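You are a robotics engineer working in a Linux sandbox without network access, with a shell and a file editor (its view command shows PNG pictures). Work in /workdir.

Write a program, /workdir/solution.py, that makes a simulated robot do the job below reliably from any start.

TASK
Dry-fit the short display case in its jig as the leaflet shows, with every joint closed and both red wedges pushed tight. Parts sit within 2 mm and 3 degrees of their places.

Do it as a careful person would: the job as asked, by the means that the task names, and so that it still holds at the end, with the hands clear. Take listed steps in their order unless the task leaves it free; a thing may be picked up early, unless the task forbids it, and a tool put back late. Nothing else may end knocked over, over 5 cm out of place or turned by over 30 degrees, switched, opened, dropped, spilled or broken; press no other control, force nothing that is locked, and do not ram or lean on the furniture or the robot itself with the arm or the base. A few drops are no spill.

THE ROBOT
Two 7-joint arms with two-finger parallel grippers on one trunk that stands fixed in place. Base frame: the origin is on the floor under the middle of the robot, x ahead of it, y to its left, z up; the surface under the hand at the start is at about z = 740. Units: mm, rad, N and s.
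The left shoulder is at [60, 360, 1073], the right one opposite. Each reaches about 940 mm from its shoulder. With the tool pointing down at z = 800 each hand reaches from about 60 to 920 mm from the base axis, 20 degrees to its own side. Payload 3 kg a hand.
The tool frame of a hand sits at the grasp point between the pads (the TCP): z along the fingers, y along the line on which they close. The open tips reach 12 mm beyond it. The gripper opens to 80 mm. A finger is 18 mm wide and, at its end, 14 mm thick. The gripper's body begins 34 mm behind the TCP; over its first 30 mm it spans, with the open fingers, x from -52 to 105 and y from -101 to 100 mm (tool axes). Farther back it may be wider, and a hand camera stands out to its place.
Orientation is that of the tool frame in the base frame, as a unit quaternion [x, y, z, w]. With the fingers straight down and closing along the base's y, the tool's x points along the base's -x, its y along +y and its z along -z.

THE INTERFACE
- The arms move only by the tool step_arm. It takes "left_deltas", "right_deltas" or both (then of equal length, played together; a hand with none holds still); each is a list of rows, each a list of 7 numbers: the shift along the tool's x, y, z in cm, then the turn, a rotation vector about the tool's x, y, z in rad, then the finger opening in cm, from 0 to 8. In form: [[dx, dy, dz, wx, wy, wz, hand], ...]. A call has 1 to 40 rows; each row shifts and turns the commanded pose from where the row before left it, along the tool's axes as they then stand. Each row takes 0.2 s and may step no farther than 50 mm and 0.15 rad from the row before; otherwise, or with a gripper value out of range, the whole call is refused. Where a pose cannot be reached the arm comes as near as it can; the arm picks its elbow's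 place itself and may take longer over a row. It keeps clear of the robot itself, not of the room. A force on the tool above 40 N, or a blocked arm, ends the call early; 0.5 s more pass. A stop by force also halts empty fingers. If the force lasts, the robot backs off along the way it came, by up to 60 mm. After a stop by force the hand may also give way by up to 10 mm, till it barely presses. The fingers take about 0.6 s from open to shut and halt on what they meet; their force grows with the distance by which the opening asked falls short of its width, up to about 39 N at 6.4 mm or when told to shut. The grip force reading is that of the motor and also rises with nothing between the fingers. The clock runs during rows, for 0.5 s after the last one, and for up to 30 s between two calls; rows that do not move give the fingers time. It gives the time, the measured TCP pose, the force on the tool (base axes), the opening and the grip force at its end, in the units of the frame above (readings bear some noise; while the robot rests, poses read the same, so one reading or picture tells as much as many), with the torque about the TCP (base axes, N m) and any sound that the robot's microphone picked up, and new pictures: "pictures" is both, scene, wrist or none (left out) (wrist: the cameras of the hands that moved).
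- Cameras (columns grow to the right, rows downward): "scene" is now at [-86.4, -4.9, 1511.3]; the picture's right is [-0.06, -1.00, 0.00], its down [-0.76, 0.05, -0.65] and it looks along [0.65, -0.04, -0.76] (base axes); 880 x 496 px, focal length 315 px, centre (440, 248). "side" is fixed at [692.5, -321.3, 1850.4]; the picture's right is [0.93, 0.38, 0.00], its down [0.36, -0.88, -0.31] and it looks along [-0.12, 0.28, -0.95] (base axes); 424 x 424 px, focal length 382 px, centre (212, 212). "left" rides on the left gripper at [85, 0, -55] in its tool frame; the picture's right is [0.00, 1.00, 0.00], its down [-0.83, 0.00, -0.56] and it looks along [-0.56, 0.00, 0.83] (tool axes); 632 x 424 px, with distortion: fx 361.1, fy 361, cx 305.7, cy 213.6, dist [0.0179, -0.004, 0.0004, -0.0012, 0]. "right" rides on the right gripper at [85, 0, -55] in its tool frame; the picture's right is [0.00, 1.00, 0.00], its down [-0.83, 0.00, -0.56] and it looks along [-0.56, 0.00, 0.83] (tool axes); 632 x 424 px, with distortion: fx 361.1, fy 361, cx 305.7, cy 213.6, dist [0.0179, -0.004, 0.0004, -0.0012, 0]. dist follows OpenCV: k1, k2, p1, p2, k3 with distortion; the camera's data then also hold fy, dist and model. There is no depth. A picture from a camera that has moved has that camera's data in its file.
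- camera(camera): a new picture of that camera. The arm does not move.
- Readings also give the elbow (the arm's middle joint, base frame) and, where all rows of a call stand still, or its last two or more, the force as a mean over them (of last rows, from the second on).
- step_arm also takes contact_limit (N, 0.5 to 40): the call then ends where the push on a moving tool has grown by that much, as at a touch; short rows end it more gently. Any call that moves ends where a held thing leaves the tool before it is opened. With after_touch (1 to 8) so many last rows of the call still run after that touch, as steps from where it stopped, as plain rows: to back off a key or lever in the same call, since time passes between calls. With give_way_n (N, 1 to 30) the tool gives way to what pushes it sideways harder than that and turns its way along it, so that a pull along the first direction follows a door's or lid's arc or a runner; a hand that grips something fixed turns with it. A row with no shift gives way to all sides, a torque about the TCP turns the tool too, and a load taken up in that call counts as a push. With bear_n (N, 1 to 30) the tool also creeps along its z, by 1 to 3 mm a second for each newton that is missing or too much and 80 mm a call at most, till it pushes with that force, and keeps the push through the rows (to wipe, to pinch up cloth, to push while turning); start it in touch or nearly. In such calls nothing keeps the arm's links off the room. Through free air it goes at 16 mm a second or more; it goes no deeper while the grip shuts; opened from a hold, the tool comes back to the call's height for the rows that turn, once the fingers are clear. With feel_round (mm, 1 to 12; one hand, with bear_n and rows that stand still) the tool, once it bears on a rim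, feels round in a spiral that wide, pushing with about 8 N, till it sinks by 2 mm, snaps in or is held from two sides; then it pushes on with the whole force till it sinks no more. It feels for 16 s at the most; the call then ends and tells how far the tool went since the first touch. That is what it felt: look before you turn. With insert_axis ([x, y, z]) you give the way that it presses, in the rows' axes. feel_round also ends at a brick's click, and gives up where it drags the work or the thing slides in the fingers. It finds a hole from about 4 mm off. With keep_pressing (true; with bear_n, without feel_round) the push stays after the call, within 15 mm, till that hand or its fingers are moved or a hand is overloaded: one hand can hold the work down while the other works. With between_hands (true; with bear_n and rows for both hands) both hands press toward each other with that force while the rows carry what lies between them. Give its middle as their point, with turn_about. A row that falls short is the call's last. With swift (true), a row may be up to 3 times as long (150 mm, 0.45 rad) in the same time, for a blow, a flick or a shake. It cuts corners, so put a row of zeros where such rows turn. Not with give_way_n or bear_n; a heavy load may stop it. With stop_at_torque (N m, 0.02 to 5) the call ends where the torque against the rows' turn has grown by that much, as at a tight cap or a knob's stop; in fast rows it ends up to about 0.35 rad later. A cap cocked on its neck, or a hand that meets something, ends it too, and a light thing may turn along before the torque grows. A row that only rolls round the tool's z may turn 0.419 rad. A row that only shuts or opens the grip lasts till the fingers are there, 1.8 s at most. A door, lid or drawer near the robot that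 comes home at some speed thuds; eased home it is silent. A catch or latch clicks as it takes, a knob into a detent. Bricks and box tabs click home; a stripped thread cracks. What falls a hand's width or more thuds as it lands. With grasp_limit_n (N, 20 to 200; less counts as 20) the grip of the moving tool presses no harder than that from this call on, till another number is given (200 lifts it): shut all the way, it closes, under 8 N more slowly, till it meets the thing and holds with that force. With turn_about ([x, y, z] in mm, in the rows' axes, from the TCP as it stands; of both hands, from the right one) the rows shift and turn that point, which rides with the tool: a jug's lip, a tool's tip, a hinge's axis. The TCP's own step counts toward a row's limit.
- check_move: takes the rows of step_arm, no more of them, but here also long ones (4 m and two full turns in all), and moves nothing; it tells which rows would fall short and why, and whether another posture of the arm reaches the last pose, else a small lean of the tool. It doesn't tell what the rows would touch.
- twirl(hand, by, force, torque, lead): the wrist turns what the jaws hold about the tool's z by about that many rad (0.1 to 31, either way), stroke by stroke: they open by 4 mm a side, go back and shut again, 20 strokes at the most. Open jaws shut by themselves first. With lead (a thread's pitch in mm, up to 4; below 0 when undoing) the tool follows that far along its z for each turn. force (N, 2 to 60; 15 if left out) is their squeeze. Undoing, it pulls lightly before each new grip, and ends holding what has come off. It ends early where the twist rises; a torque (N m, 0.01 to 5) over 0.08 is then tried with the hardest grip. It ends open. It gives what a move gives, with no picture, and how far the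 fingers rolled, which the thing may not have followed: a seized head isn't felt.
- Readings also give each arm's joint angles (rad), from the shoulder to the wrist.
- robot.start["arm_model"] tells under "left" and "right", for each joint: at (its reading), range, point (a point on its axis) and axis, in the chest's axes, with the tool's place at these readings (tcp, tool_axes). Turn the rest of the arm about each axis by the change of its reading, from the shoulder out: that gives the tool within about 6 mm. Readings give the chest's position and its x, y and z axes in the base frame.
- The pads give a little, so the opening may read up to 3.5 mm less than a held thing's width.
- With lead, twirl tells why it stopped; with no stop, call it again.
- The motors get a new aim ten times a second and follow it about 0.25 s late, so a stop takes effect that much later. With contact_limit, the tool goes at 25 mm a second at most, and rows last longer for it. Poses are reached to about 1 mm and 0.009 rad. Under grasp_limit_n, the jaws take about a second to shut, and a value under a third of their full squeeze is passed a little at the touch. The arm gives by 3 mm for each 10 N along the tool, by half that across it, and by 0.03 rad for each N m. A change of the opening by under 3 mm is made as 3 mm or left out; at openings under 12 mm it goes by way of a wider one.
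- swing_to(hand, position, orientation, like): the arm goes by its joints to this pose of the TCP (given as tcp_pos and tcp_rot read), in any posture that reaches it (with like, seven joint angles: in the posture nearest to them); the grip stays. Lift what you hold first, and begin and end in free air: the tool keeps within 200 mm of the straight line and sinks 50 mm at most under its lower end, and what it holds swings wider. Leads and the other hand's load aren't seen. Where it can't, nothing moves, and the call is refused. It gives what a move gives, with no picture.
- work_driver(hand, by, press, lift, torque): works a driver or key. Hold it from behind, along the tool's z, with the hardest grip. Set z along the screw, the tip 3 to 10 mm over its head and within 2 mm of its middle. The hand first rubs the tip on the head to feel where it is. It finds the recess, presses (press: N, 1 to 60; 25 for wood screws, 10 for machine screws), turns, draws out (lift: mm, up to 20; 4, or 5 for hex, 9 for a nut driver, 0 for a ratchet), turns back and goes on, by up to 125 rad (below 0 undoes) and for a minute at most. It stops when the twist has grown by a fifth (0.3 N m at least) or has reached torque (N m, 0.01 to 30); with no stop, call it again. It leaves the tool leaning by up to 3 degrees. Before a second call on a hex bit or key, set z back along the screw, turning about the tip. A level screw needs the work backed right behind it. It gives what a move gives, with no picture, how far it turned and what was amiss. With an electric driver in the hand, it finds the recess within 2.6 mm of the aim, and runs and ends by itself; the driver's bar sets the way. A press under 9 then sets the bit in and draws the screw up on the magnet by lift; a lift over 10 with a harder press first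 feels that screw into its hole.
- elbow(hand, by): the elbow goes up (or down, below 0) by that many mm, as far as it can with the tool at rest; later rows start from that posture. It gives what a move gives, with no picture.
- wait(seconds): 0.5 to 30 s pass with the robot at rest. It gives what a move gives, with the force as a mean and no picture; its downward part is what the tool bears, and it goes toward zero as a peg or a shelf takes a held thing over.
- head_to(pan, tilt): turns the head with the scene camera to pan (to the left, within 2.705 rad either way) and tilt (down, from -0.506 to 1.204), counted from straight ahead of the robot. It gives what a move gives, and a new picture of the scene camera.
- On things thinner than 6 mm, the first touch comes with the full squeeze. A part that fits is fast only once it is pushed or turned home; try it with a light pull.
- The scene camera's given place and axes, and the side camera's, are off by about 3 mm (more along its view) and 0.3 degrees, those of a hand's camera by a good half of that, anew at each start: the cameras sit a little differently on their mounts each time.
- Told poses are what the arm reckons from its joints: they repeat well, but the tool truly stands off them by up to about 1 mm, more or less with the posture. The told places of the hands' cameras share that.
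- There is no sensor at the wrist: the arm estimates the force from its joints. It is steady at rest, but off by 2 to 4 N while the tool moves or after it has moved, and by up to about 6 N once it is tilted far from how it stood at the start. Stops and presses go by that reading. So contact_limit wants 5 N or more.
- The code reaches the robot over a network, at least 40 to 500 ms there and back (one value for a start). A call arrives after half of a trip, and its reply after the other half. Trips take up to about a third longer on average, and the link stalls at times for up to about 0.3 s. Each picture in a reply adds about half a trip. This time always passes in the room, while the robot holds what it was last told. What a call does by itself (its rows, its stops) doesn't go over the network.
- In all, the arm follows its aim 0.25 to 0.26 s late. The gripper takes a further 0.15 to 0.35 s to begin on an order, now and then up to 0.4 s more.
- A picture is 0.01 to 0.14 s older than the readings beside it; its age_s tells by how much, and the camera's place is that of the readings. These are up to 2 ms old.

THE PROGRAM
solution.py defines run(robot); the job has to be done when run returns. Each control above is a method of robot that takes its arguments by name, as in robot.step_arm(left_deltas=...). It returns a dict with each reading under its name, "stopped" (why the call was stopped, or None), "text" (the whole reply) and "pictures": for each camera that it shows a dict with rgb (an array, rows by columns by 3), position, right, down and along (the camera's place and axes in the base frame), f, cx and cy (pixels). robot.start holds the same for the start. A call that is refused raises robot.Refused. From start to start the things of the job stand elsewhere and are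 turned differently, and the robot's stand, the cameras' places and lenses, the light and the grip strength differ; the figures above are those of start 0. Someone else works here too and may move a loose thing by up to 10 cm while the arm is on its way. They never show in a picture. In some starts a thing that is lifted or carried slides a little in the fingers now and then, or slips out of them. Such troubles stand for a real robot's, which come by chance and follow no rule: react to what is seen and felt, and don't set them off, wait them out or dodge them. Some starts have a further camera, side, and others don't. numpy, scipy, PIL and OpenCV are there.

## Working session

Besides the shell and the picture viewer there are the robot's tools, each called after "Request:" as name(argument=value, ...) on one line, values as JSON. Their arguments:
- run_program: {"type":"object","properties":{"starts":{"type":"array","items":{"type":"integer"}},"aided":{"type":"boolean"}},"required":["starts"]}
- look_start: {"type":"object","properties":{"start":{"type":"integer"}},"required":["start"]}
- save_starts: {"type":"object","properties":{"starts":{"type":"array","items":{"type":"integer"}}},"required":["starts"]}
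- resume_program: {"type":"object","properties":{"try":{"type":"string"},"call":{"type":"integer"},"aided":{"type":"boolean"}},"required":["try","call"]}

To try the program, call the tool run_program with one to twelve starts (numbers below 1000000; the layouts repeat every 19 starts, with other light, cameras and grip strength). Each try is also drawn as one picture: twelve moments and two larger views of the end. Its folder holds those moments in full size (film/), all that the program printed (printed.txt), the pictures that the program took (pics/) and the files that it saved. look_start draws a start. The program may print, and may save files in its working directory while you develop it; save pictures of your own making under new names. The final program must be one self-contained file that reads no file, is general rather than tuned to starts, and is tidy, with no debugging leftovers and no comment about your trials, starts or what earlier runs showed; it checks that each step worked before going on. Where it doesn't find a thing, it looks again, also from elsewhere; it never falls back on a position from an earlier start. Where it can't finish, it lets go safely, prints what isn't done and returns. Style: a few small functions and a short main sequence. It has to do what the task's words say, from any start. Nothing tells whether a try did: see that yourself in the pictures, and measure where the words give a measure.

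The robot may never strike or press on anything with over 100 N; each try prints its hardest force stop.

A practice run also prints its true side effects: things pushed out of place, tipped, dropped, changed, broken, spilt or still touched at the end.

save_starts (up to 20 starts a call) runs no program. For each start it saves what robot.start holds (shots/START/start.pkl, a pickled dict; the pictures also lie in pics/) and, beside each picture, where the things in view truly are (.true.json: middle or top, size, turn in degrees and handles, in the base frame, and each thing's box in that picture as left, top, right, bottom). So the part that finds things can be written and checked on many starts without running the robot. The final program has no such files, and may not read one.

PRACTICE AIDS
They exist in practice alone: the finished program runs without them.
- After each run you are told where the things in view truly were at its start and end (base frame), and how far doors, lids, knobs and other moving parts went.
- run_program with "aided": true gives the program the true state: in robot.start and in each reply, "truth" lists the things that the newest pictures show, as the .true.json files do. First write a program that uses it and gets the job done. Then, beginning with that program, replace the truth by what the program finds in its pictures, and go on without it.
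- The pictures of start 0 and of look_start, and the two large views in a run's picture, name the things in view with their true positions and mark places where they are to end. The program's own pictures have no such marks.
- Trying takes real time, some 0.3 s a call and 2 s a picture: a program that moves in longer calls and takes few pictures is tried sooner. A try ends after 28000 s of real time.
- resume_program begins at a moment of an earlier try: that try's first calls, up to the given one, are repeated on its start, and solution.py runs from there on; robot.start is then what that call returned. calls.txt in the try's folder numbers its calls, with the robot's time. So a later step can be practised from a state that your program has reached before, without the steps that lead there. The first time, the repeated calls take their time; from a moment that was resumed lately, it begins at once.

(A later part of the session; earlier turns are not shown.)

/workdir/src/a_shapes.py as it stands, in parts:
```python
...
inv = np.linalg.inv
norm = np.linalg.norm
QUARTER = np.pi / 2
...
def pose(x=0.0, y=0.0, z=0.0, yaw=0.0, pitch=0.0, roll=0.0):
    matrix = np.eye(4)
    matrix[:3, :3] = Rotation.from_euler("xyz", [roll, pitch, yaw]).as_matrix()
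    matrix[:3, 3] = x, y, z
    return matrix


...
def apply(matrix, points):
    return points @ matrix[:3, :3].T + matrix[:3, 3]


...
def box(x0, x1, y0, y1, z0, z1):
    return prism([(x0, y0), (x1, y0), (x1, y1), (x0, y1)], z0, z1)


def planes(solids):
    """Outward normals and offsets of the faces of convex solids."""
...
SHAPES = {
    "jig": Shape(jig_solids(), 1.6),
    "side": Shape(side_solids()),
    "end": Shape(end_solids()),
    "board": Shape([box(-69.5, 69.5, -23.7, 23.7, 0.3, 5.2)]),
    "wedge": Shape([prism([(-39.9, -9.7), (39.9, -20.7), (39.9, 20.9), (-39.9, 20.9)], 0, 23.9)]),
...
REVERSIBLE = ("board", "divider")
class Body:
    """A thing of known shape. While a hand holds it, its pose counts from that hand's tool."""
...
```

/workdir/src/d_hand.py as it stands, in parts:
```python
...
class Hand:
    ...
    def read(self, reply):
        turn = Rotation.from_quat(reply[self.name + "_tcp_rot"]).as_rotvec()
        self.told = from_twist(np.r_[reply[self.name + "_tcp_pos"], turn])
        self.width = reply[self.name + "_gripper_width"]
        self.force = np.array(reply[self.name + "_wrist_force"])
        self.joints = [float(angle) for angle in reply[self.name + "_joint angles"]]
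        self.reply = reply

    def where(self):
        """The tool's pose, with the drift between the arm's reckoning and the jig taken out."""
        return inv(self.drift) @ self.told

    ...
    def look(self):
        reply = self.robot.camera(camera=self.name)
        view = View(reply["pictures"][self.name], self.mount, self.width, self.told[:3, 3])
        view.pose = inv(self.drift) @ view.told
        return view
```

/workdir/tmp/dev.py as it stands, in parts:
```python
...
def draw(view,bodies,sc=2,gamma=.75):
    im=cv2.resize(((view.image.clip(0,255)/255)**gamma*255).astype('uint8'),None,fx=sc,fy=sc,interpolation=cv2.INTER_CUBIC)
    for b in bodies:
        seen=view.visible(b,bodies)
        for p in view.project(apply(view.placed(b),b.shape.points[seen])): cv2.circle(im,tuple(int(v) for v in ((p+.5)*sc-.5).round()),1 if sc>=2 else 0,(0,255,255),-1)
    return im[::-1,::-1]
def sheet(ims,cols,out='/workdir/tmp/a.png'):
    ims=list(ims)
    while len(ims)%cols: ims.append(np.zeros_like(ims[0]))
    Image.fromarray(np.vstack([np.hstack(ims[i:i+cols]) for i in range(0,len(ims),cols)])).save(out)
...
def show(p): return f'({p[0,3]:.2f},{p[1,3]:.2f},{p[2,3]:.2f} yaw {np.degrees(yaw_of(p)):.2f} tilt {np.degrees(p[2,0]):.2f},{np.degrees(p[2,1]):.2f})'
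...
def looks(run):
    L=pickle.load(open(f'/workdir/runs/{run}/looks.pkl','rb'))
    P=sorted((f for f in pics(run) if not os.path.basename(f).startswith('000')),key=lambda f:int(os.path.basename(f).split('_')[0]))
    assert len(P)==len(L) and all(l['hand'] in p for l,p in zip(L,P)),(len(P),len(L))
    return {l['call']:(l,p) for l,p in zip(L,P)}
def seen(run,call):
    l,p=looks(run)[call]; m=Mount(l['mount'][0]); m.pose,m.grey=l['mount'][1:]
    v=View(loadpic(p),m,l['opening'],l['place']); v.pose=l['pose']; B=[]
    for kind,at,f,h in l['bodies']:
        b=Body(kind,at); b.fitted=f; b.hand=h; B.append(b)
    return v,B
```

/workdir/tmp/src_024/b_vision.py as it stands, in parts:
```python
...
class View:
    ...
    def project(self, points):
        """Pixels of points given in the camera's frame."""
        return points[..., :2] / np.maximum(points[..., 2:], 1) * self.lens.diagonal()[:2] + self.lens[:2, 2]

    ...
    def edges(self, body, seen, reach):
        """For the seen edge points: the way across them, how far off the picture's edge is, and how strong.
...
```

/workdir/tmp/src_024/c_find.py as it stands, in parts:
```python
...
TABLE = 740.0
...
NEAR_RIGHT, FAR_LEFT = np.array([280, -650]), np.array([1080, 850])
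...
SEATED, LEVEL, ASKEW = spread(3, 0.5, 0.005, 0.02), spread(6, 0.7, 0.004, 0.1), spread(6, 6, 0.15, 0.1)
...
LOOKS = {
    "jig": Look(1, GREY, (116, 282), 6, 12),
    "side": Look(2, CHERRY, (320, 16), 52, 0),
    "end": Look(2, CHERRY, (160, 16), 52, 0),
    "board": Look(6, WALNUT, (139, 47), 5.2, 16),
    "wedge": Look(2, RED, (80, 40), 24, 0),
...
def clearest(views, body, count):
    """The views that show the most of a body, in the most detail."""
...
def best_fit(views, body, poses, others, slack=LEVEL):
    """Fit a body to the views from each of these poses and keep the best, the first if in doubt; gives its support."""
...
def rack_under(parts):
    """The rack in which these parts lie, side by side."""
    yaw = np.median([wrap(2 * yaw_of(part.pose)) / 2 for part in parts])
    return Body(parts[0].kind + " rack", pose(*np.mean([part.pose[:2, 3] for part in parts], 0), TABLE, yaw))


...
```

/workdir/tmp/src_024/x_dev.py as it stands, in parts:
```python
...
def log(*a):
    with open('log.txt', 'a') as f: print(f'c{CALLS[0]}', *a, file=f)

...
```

View /workdir/tmp/a.png

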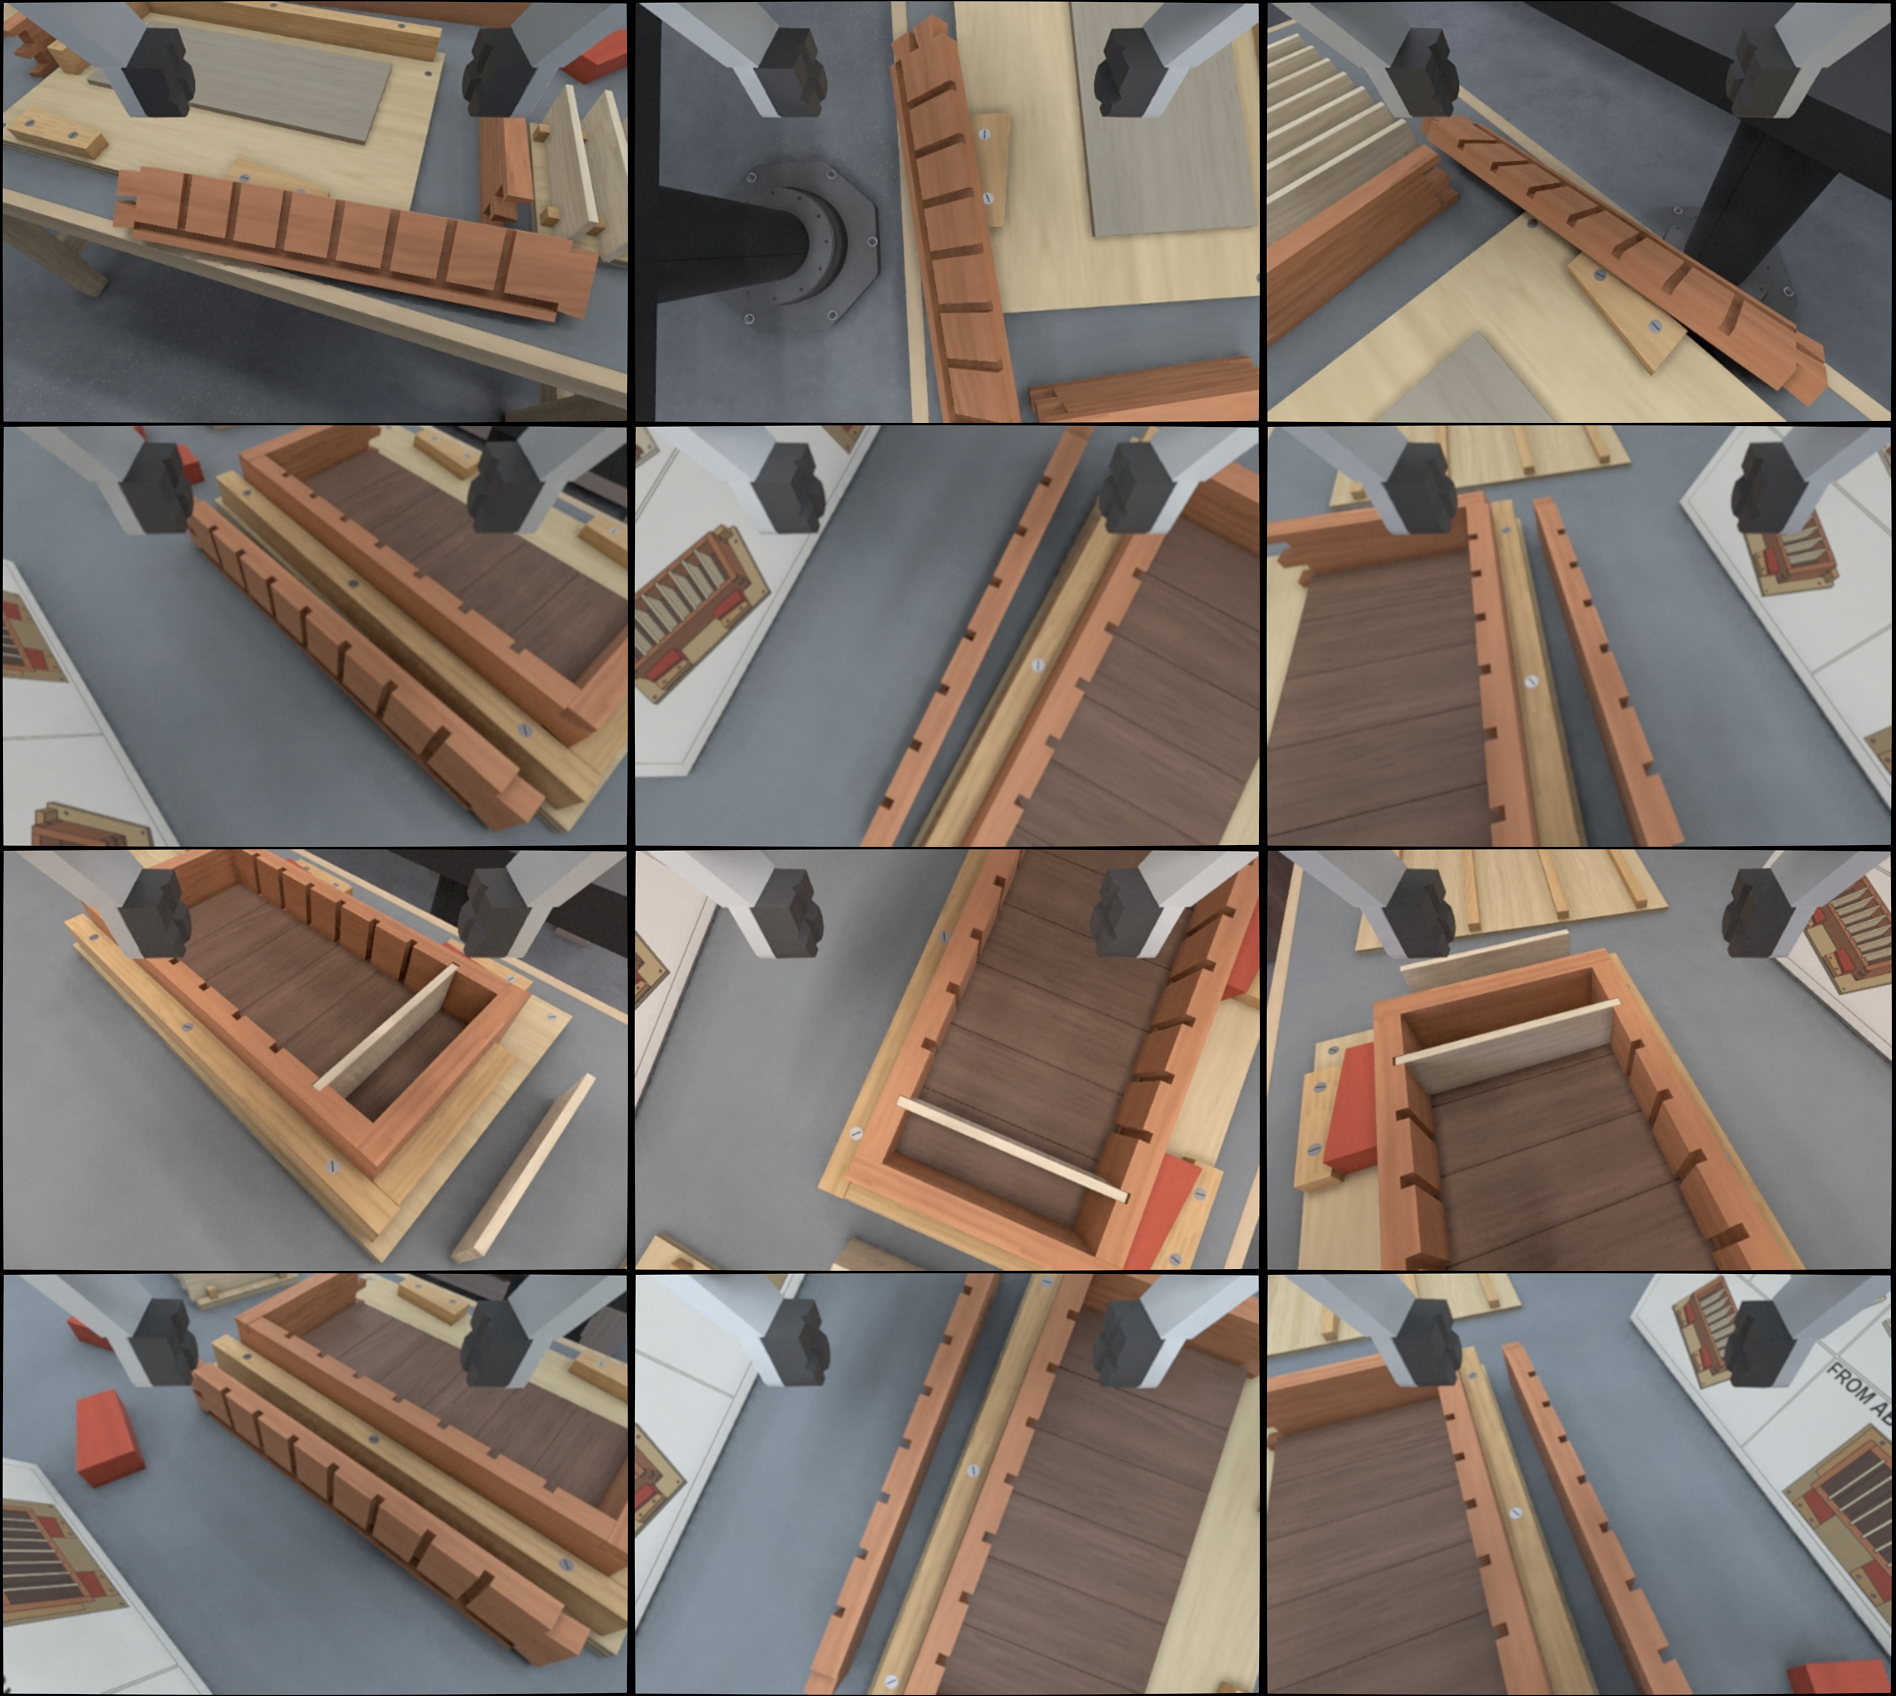

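```bash
cd /workdir; cat > tmp/h2.py <<'EOF'
from itertools import combinations
TOP = box(-165, 420, -600, 600, -40, -12)
BINS, COLOUR_LOW, COLOUR_STEP = (64, 64, 14), np.array([-0.4, -0.5, -2.2]), np.array([0.03, 0.025, 0.25])

def cast(origins, rays, solids):
    """For each ray: the number of the first face that it meets, counted through all solids, and how far along."""
    faces, lengths = np.full(len(rays), -1), np.full(len(rays), 1e4, np.float32)
    for number, (normals, offsets) in enumerate(zip(*map(np.float32, planes(solids)))):
        closing = normals @ rays.T + 1e-9
        crossing = (offsets[:, None] - normals @ origins.T) / closing
        entries = np.where(closing < 0, crossing, 0)
        entry = entries.max(0)
        met = (entry < np.where(closing > 0, crossing, np.inf).min(0)) & (entry < lengths)
        faces[met], lengths[met] = 6 * number + entries[:, met].argmax(0), entry[met]
    return faces, lengths


def scenery(known):
    """The solids of the known bodies and the table, and a name for the stuff of each; the last is for all else."""
    solids = [apply(known[0].pose, TOP)] + [solid for body in known for solid in body.solids()]
    stuffs = [(body.kind, number * (body.kind == "jig")) for body in known for number in range(len(body.shape.solids))]
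    return np.array(solids), [("table", 0), *stuffs, ("beyond", 0)]


class Study:
    """A view at half its size, beside what it should show."""

    def __init__(self, view, known):
        solids, stuffs = scenery(known)
        self.view, self.free = view, view.free[::2, ::2]
        rows, columns = 2 * np.indices(self.free.shape)
        camera = np.float32(view.camera())
        rays = np.float32(np.dstack([columns, rows, np.ones_like(rows)]).reshape(-1, 3) @ (camera[:3, :3] @ inv(view.lens)).T)
        faces, lengths = cast(camera[None, :3, 3], rays, solids)
        self.faces = faces.reshape(rows.shape)
        self.heights = (camera[2, 3] + lengths * rays[:, 2]).reshape(rows.shape)
        self.masks = {stuff: np.array([other == stuff for other in stuffs])[self.faces // 6] for stuff in set(stuffs)}
        red, green, blue = cv2.split(np.log(cv2.pyrDown(view.image).clip(2) / view.mount.grey))
        colours = (np.dstack([red - green, green - blue, (red + green + blue) / 3]) - COLOUR_LOW) / COLOUR_STEP
        self.colours = np.ravel_multi_index(colours.astype(int).transpose(2, 0, 1), BINS, "clip")


def palette(views, known):
    """How often each stuff has each colour."""
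    counts = {}
    for study in (Study(view, known) for view in views):
        for stuff, mask in study.masks.items():
            inner = ndimage.binary_erosion(mask & study.free, iterations=2)
            counts[stuff] = counts.get(stuff, 0) + np.bincount(study.colours[inner], minlength=np.prod(BINS))
    return {stuff: ndimage.gaussian_filter(count.reshape(BINS) / max(count.sum(), 1), (0.8, 0.8, 1.2)).ravel()
            for stuff, count in counts.items()}


def evidence(study, kind, shades):
    own = np.mean([shades[other, 0] for other, look in LOOKS.items() if look.tint is LOOKS[kind].tint], 0)[study.colours]
    usual = np.max([ndimage.binary_dilation(mask, iterations=2) * shades[stuff][study.colours] for stuff, mask in study.masks.items()], 0)
    like = own / (own + 6 * usual + 1e-4) - (study.heights < TABLE + 24) * (usual + 1e-4) / (usual + 6 * own + 1e-4)
    image = np.log(study.view.image.clip(0) + 25)
    slope = cv2.Sobel(image, -1, 1, 0) + 1j * cv2.Sobel(image, -1, 0, 1)
    grain = -(slope ** 2).sum(-1)
    grain /= abs(grain) + 0.15
    grain = cv2.pyrDown(np.float32(np.dstack([grain.real, grain.imag])))
    plain = (ndimage.maximum_filter(study.faces, 3) == ndimage.minimum_filter(study.faces, 3)) & ~study.masks["beyond", 0] & ~study.masks["leaflet", 0]
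    return np.float32(np.dstack([like, grain * plain[..., None]]) * study.free[..., None])
EOF
cat > tmp/cases.py <<'EOF'
import re
def first_survey(run):
    L=looks(run); T=open(f'runs/{run}/log.txt').read()
    c=int(re.search(r'^c(\d+) calibrated',T,re.M)[1]); later=[q for q in L if q>c]
    s=int(re.search(r'^c(\d+) sight',T,re.M)[1]); B=seen(run,s)[1]
    racks=[rack_under([b for b in B if b.kind==k]) for k in REVERSIBLE]
    mounts={}
    for q in later:
        mounts.setdefault(L[q][0]['hand'],L[q][0]['mount'])
    V=[]
    for q in [q for q in L if q<=c]:
        v=seen(run,q)[0]
        if L[q][0]['hand'] in mounts: v.mount.pose,v.mount.grey=mounts[L[q][0]['hand']][1:]; V.append(v)
    return V,B,racks
def seeks(run):
    T=open(f'runs/{run}/log.txt').read(); L=looks(run)
    for c0,kind,x,y,c1,old in re.findall(r"^c(\d+) +seek (\w+) \[ *([-\d.]+) +([-\d.]+) *\].*?^c(\d+) +fallen \w+ (.*?)$",T,re.M|re.S):
        c0,c1=int(c0),int(c1)
        yield c0,c1,kind,np.array([float(x),float(y)]),old,[q for q in L if q<=c0][-12:],[q for q in L if c0<q<=c1]
def show_evidence(study,e):
    im=cv2.pyrDown(study.view.image).clip(0,255).astype('uint8')
    a=np.dstack([e[...,0].clip(0)*255,np.hypot(e[...,1],e[...,2]).clip(0,1)*255,(-e[...,0]).clip(0)*160]).astype('uint8')
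    return np.hstack([im[::-1,::-1],a[::-1,::-1]])
EOF
cat > tmp/t26.py <<'EOF'
for f in ('dev','h2','cases'): exec(open(f'/workdir/tmp/{f}.py').read())
ims=[]
for arg in sys.argv[1:]:
    run,_,only=arg.partition(':'); t=time.time()
    V,B,racks=first_survey(run); shades=palette(V,B+racks); print('palette',time.time()-t)
    for c0,c1,kind,p,old,scan,circle in seeks(run):
        if str(c1) in only.split(','):
            for q in [min(scan,key=lambda q:norm(looks(run)[q][0]['place'][:2]-p))]+circle[1::3]:
                v,known=seen(run,q); s=Study(v,known+racks); ims.append(show_evidence(s,evidence(s,kind,shades)))
sheet(ims,3)
EOF
python tmp/t26.py 024_start34:97 024_start35:464 024_start39:975 024_start41:1403 023_start22:185 023_start23:246
```

```text
palette 3.9964473247528076
palette 3.706500291824341
palette 3.976288080215454
palette 4.693500995635986Traceback (most recent call last):
  File "/workdir/tmp/t26.py", line 5, in <module>
    V,B,racks=first_survey(run); shades=palette(V,B+racks); print('palette',time.time()-t)
              ~~~~~~~~~~~~^^^^^
  File "<string>", line 4, in first_survey
TypeError: 'NoneType' object is not subscriptable
```

View /workdir/tmp/a.png

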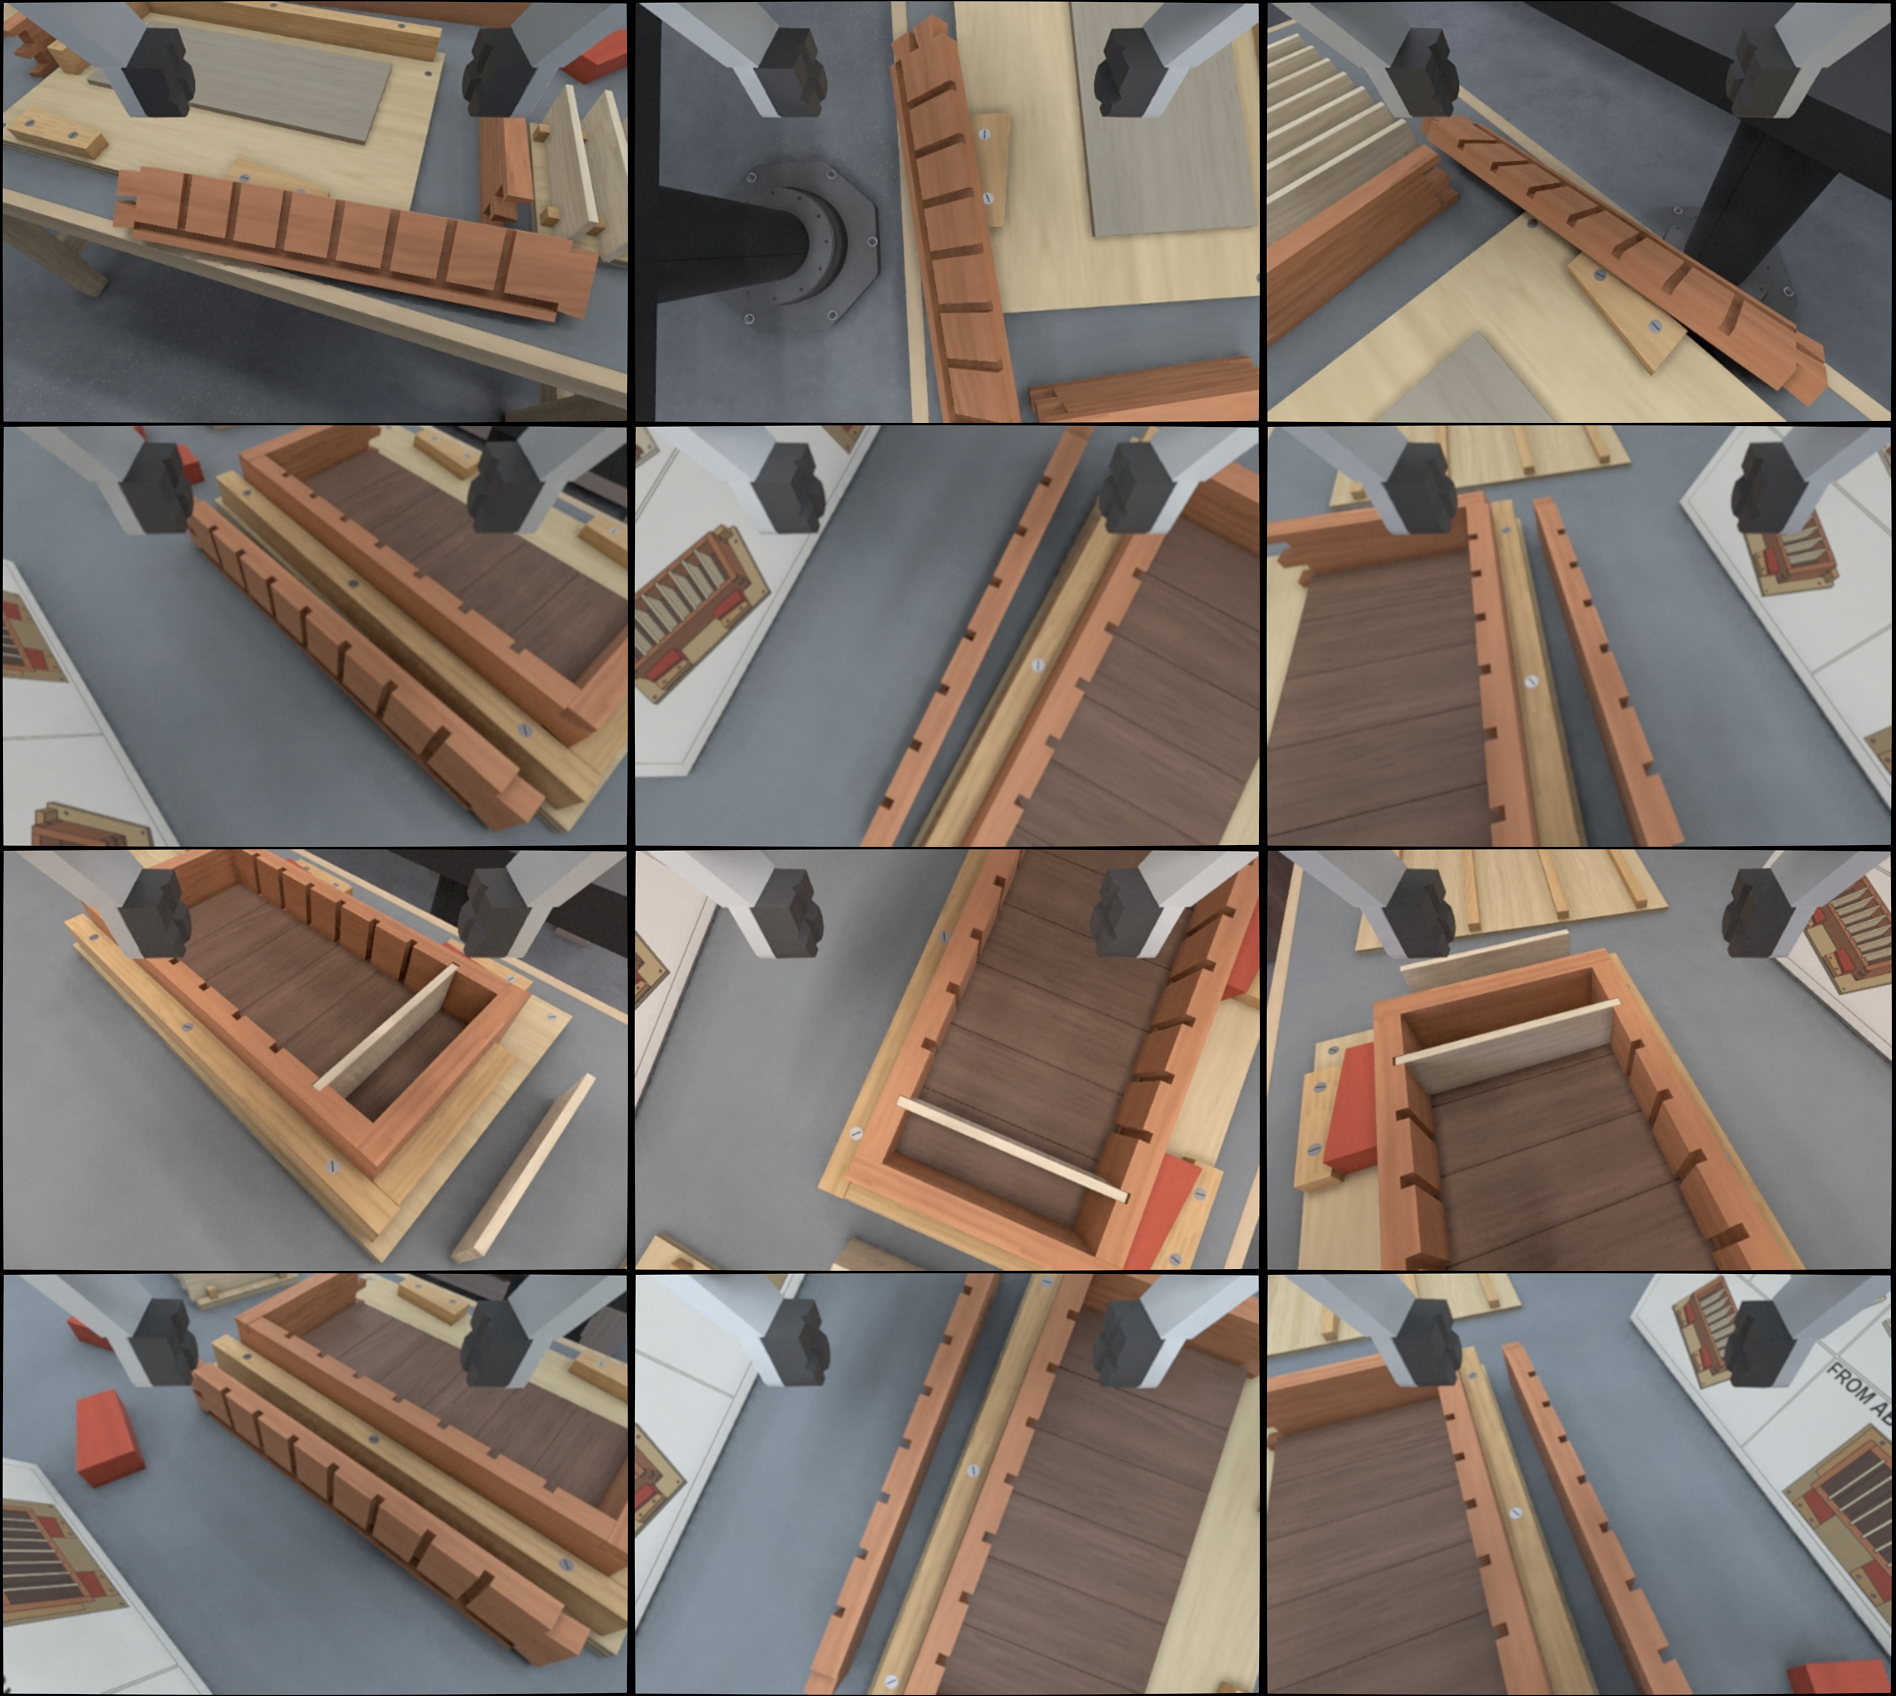

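```bash
cd /workdir; sed -i "s/    c=int(re.search(r'^c(\\\\d+) calibrated',T,re.M)\[1\]); later/    c=list(L)[17]; later/" tmp/cases.py; grep -n "later=" tmp/cases.py; grep -m3 -E "seek|fallen" runs/023_start22/log.txt; python tmp/t26.py 024_start34:97 024_start35:464 024_start39:975 024_start41:1403 023_start22:185 023_start23:246 && echo OK
```

```text
4:    c=list(L)[17]; later=[q for q in L if q>c]
c172   seek board [510.94 230.52]
c185   fallen board (505.14,224.05,739.70 yaw 28.90 tilt 0.00,0.00) 0.0
c185   seek board [513.15 219.96]
palette 3.773232936859131
palette 3.797334909439087
palette 3.6238832473754883
palette 4.222096681594849
palette 4.118906497955322
palette 4.16710901260376
OK
```

View /workdir/tmp/a.png

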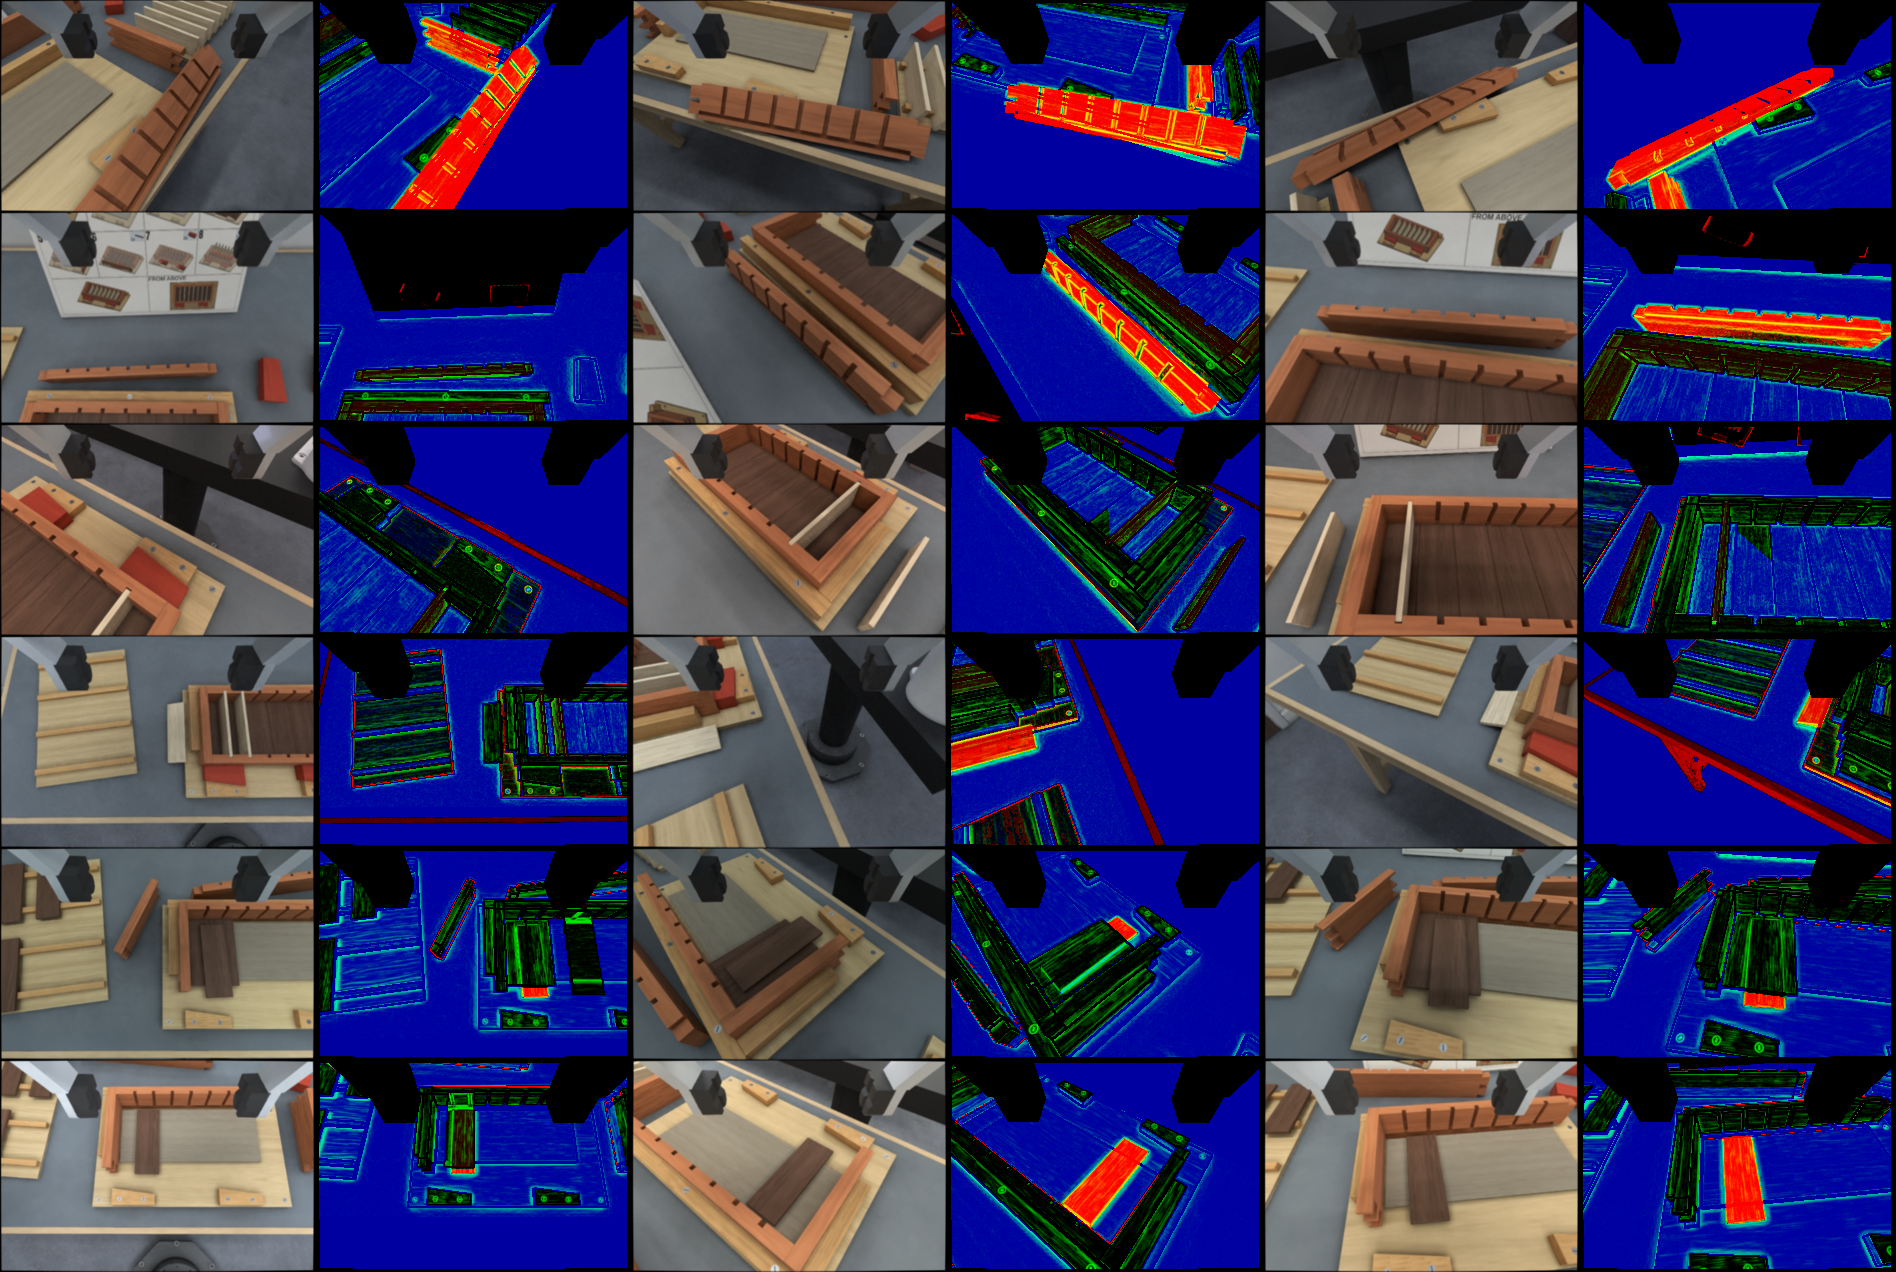

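```bash
cd /workdir; python - <<'EOF'
s=open('tmp/h2.py').read()
s=s.replace("TABLE + 24","TABLE + 27").replace("grain /= abs(grain) + 0.15","grain /= abs(grain) + 0.4")
s+='''

def blurred(layers, sigma):
    """The evidence, blurred, with what the edges have in common round each pixel taken out."""
    near, wide = cv2.GaussianBlur(layers, (0, 0), sigma), cv2.GaussianBlur(layers, (0, 0), 2 * sigma + 2)
    return np.dstack([near[..., 0], (near - wide)[..., 1:] * EDGE * (sigma + 1)])

EDGE = 5

def merit(view, layers, half, places, turns):
    """How well boxes of this half size cover the evidence in a view with their near faces, and follow its edges."""
    camera = np.float32(inv(view.camera()))
    middles, axes = apply(camera, places), camera[:3, :3] @ turns
    axes = axes * -np.sign(middles[:, None] @ axes) * half
    total = 0
    for facing, (a, b) in enumerate(((1, 2), (0, 2), (0, 1))):
        corners = (middles + axes[..., facing])[:, None] + np.float32([(-1, -1), (-1, 1), (1, -1), (1, 1)]) @ axes[..., [a, b]].swapaxes(1, 2)
        pixels = np.float32(view.project(corners) / 2)
        u, v = (np.linspace([1, 0], [0, 1], int(np.clip(half[axis] / 5, 3, 16)), dtype=np.float32) for axis in (a, b))
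        values = cv2.remap(layers, np.kron(u, v) @ pixels, None, cv2.INTER_LINEAR).reshape(len(places), len(u), len(v), 3)
        p, q, r, s = pixels.view(np.complex64)[..., 0].T
        score = abs(((s - p) * (r - q).conj()).imag) / 2 * values[..., 0].mean((1, 2))
        for border, span in ((values[:, 0], q - p), (values[:, -1], s - r), (values[:, :, 0], r - p), (values[:, :, -1], s - q)):
            score += (span ** 2 / (abs(span) + 1) * (border.mean(1) @ [0, 1, -1j])).real
        total = total + score * (corners[..., 2].min(1) > 30)
    return total


def hunt(views, kind, known, shades, corner, span):
    """The poses of its middle in which a part, however it lies, best bears out the evidence: a random search."""
    shape, random, count = SHAPES[kind], np.random.default_rng(), 12000
    half = np.float32(shape.high - shape.low) / 2
    studies = [(view, evidence(Study(view, known), kind, shades)) for view in views]
    angles = random.uniform(-1, 1, (count, 3)) * [np.pi, 0.5, np.pi]
    angles[::2, :2] = (angles[::2, :2] / QUARTER).round() * QUARTER
    turns = Rotation.from_euler("xyz", angles).as_matrix()
    places = np.c_[corner + random.uniform(0, 1, (count, 2)) * span, np.full(count, TABLE + 100)]
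    depths = cast(places, np.tile([0.0, 0, -1], (count, 1)), scenery(known)[0])[1]
    places[:, 2] += abs(turns[:, 2]) @ half - depths.clip(0, 100)
    radii = half[[[1, 2], [0, 2], [0, 1]]].max(1)
    for stride, kept, rounds in ((12, 1000, 1), (12, 500, 12), (6, 200, 16), (3, 80, 24), (1.5, 80, 30)):
        fields = [(view, blurred(layers, stride / 3)) for view, layers in studies]
        scores = np.full(len(places), -np.inf)
        for number in range(rounds):
            steps = random.normal(size=(len(places), 6)) * random.uniform(0, stride * bool(number), (len(places), 1))
            steps *= random.uniform(size=steps.shape) < 0.5
            moved = places + (turns @ steps[:, :3, None])[..., 0]
            turned = turns @ Rotation.from_rotvec(steps[:, 3:] / radii).as_matrix()
            trial = sum(merit(view, layers, half, np.float32(moved), np.float32(turned)) for view, layers in fields)
            better = (trial > scores) & (moved[:, 2] - abs(turned[:, 2]) @ half > TABLE - 4)
            places[better], turns[better], scores[better] = moved[better], turned[better], trial[better]
        best = np.argsort(-scores)[:kept]
        places, turns, scores = places[best], turns[best], scores[best]
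    poses = []
    for place, turn, score in zip(places, turns, scores):
        at = pose(*place)
        at[:3, :3] = turn
        if len(poses) < 4 and all(norm((at - other)[:3, 3]) + 25 * norm(abs(at[:3, :3].T @ other[:3, :3]) - np.eye(3)) > 6 for other in poses):
            poses.append(at); SC.append(round(score))
    return poses
SC=[]
'''
open('tmp/h2.py','w').write(s)
EOF
cat > tmp/t27.py <<'EOF'
for f in ('dev','h2','cases'): exec(open(f'/workdir/tmp/{f}.py').read())
def log(*a): pass
ims=[]
for arg in sys.argv[1:]:
    run,_,only=arg.partition(':'); done=[]; shades=None
    for c0,c1,kind,p,old,scan,circle in seeks(run):
        if only and str(c1) not in only.split(','): continue
        if not circle or not only and (any(k==kind and norm(q-p)<60 for k,q in done) or len(done)>3): continue
        done.append((kind,p))
        if shades is None: V,B,racks=first_survey(run); shades=palette(V,B+racks)
        known=seen(run,circle[-1])[1]; V=[seen(run,q)[0] for q in scan]; C=[seen(run,q)[0] for q in circle]; t=time.time()
        if sum(b.kind==kind for b in known)>=LOOKS[kind].count: continue
        SC.clear(); P1=hunt(V,kind,known+racks,shades,NEAR_RIGHT,FAR_LEFT-NEAR_RIGHT); s1=SC[0]; t1=time.time()-t; foot=pose(*-SHAPES[kind].middle)
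        b=Body(kind,P1[0]@foot); near=clearest(V+C,b,7)
        SC.clear(); P=hunt(near,kind,known+racks,shades,P1[0][:2,3]-100,(200,200)); t2=time.time()-t-t1
        flips = [np.eye(4)] + [pose(yaw=np.pi), pose(pitch=np.pi), pose(roll=np.pi)] * (kind not in REVERSIBLE)
        s=best_fit(near,b,[q@f@foot for q in P for f in flips],known,ASKEW); m=b.pose@inv(foot)
        print(run[:3],run[9:],c1,kind,'was',old[-5:].strip(') '),'now',round(s,2),m[:3,3].round(),'up',b.pose[2,:3].round(2),'off',round(norm((m-P1[0])[:3,3]),1),round(norm((m-P[0])[:3,3]),1),s1,SC[:2],round(t1),round(t2),'s',flush=True)
        if only: ims+=[draw(v,[b],1) for v in near[:3]]
if ims: sheet(ims,3)
EOF
python tmp/t27.py 024_start34:97 024_start35:464 024_start39:975 024_start41:1403 023_start22:185 && echo OK
```

```text
024 34 97 side was 0.75 now 0.55 [432. -29. 762.] up [ 0.01 -0.76  0.65] off 5.1 1.3 33790 [35328, 33358] 8 4 s
024 35 464 side was 0.47 now 0.78 [672. 129. 766.] up [-0. -0.  1.] off 25.4 43.6 8358 [24987, 23553] 8 5 s
024 39 975 divider was 0.5 now 0.51 [633. 150. 772.] up [ 0.09 -0.41  0.91] off 22.0 71.2 80 [1197, 1153] 7 4 s
024 41 1403 divider was 0.69 now 0.86 [538. 317. 749.] up [-0.    0.94 -0.33] off 6.4 2.3 3430 [8155, 7838] 7 4 s
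023 22 185 board was 0.0 now 0.97 [520. 200. 766.] up [-0.  0. -1.] off 33.3 6.6 963 [4425, 4415] 7 4 s
OK
```

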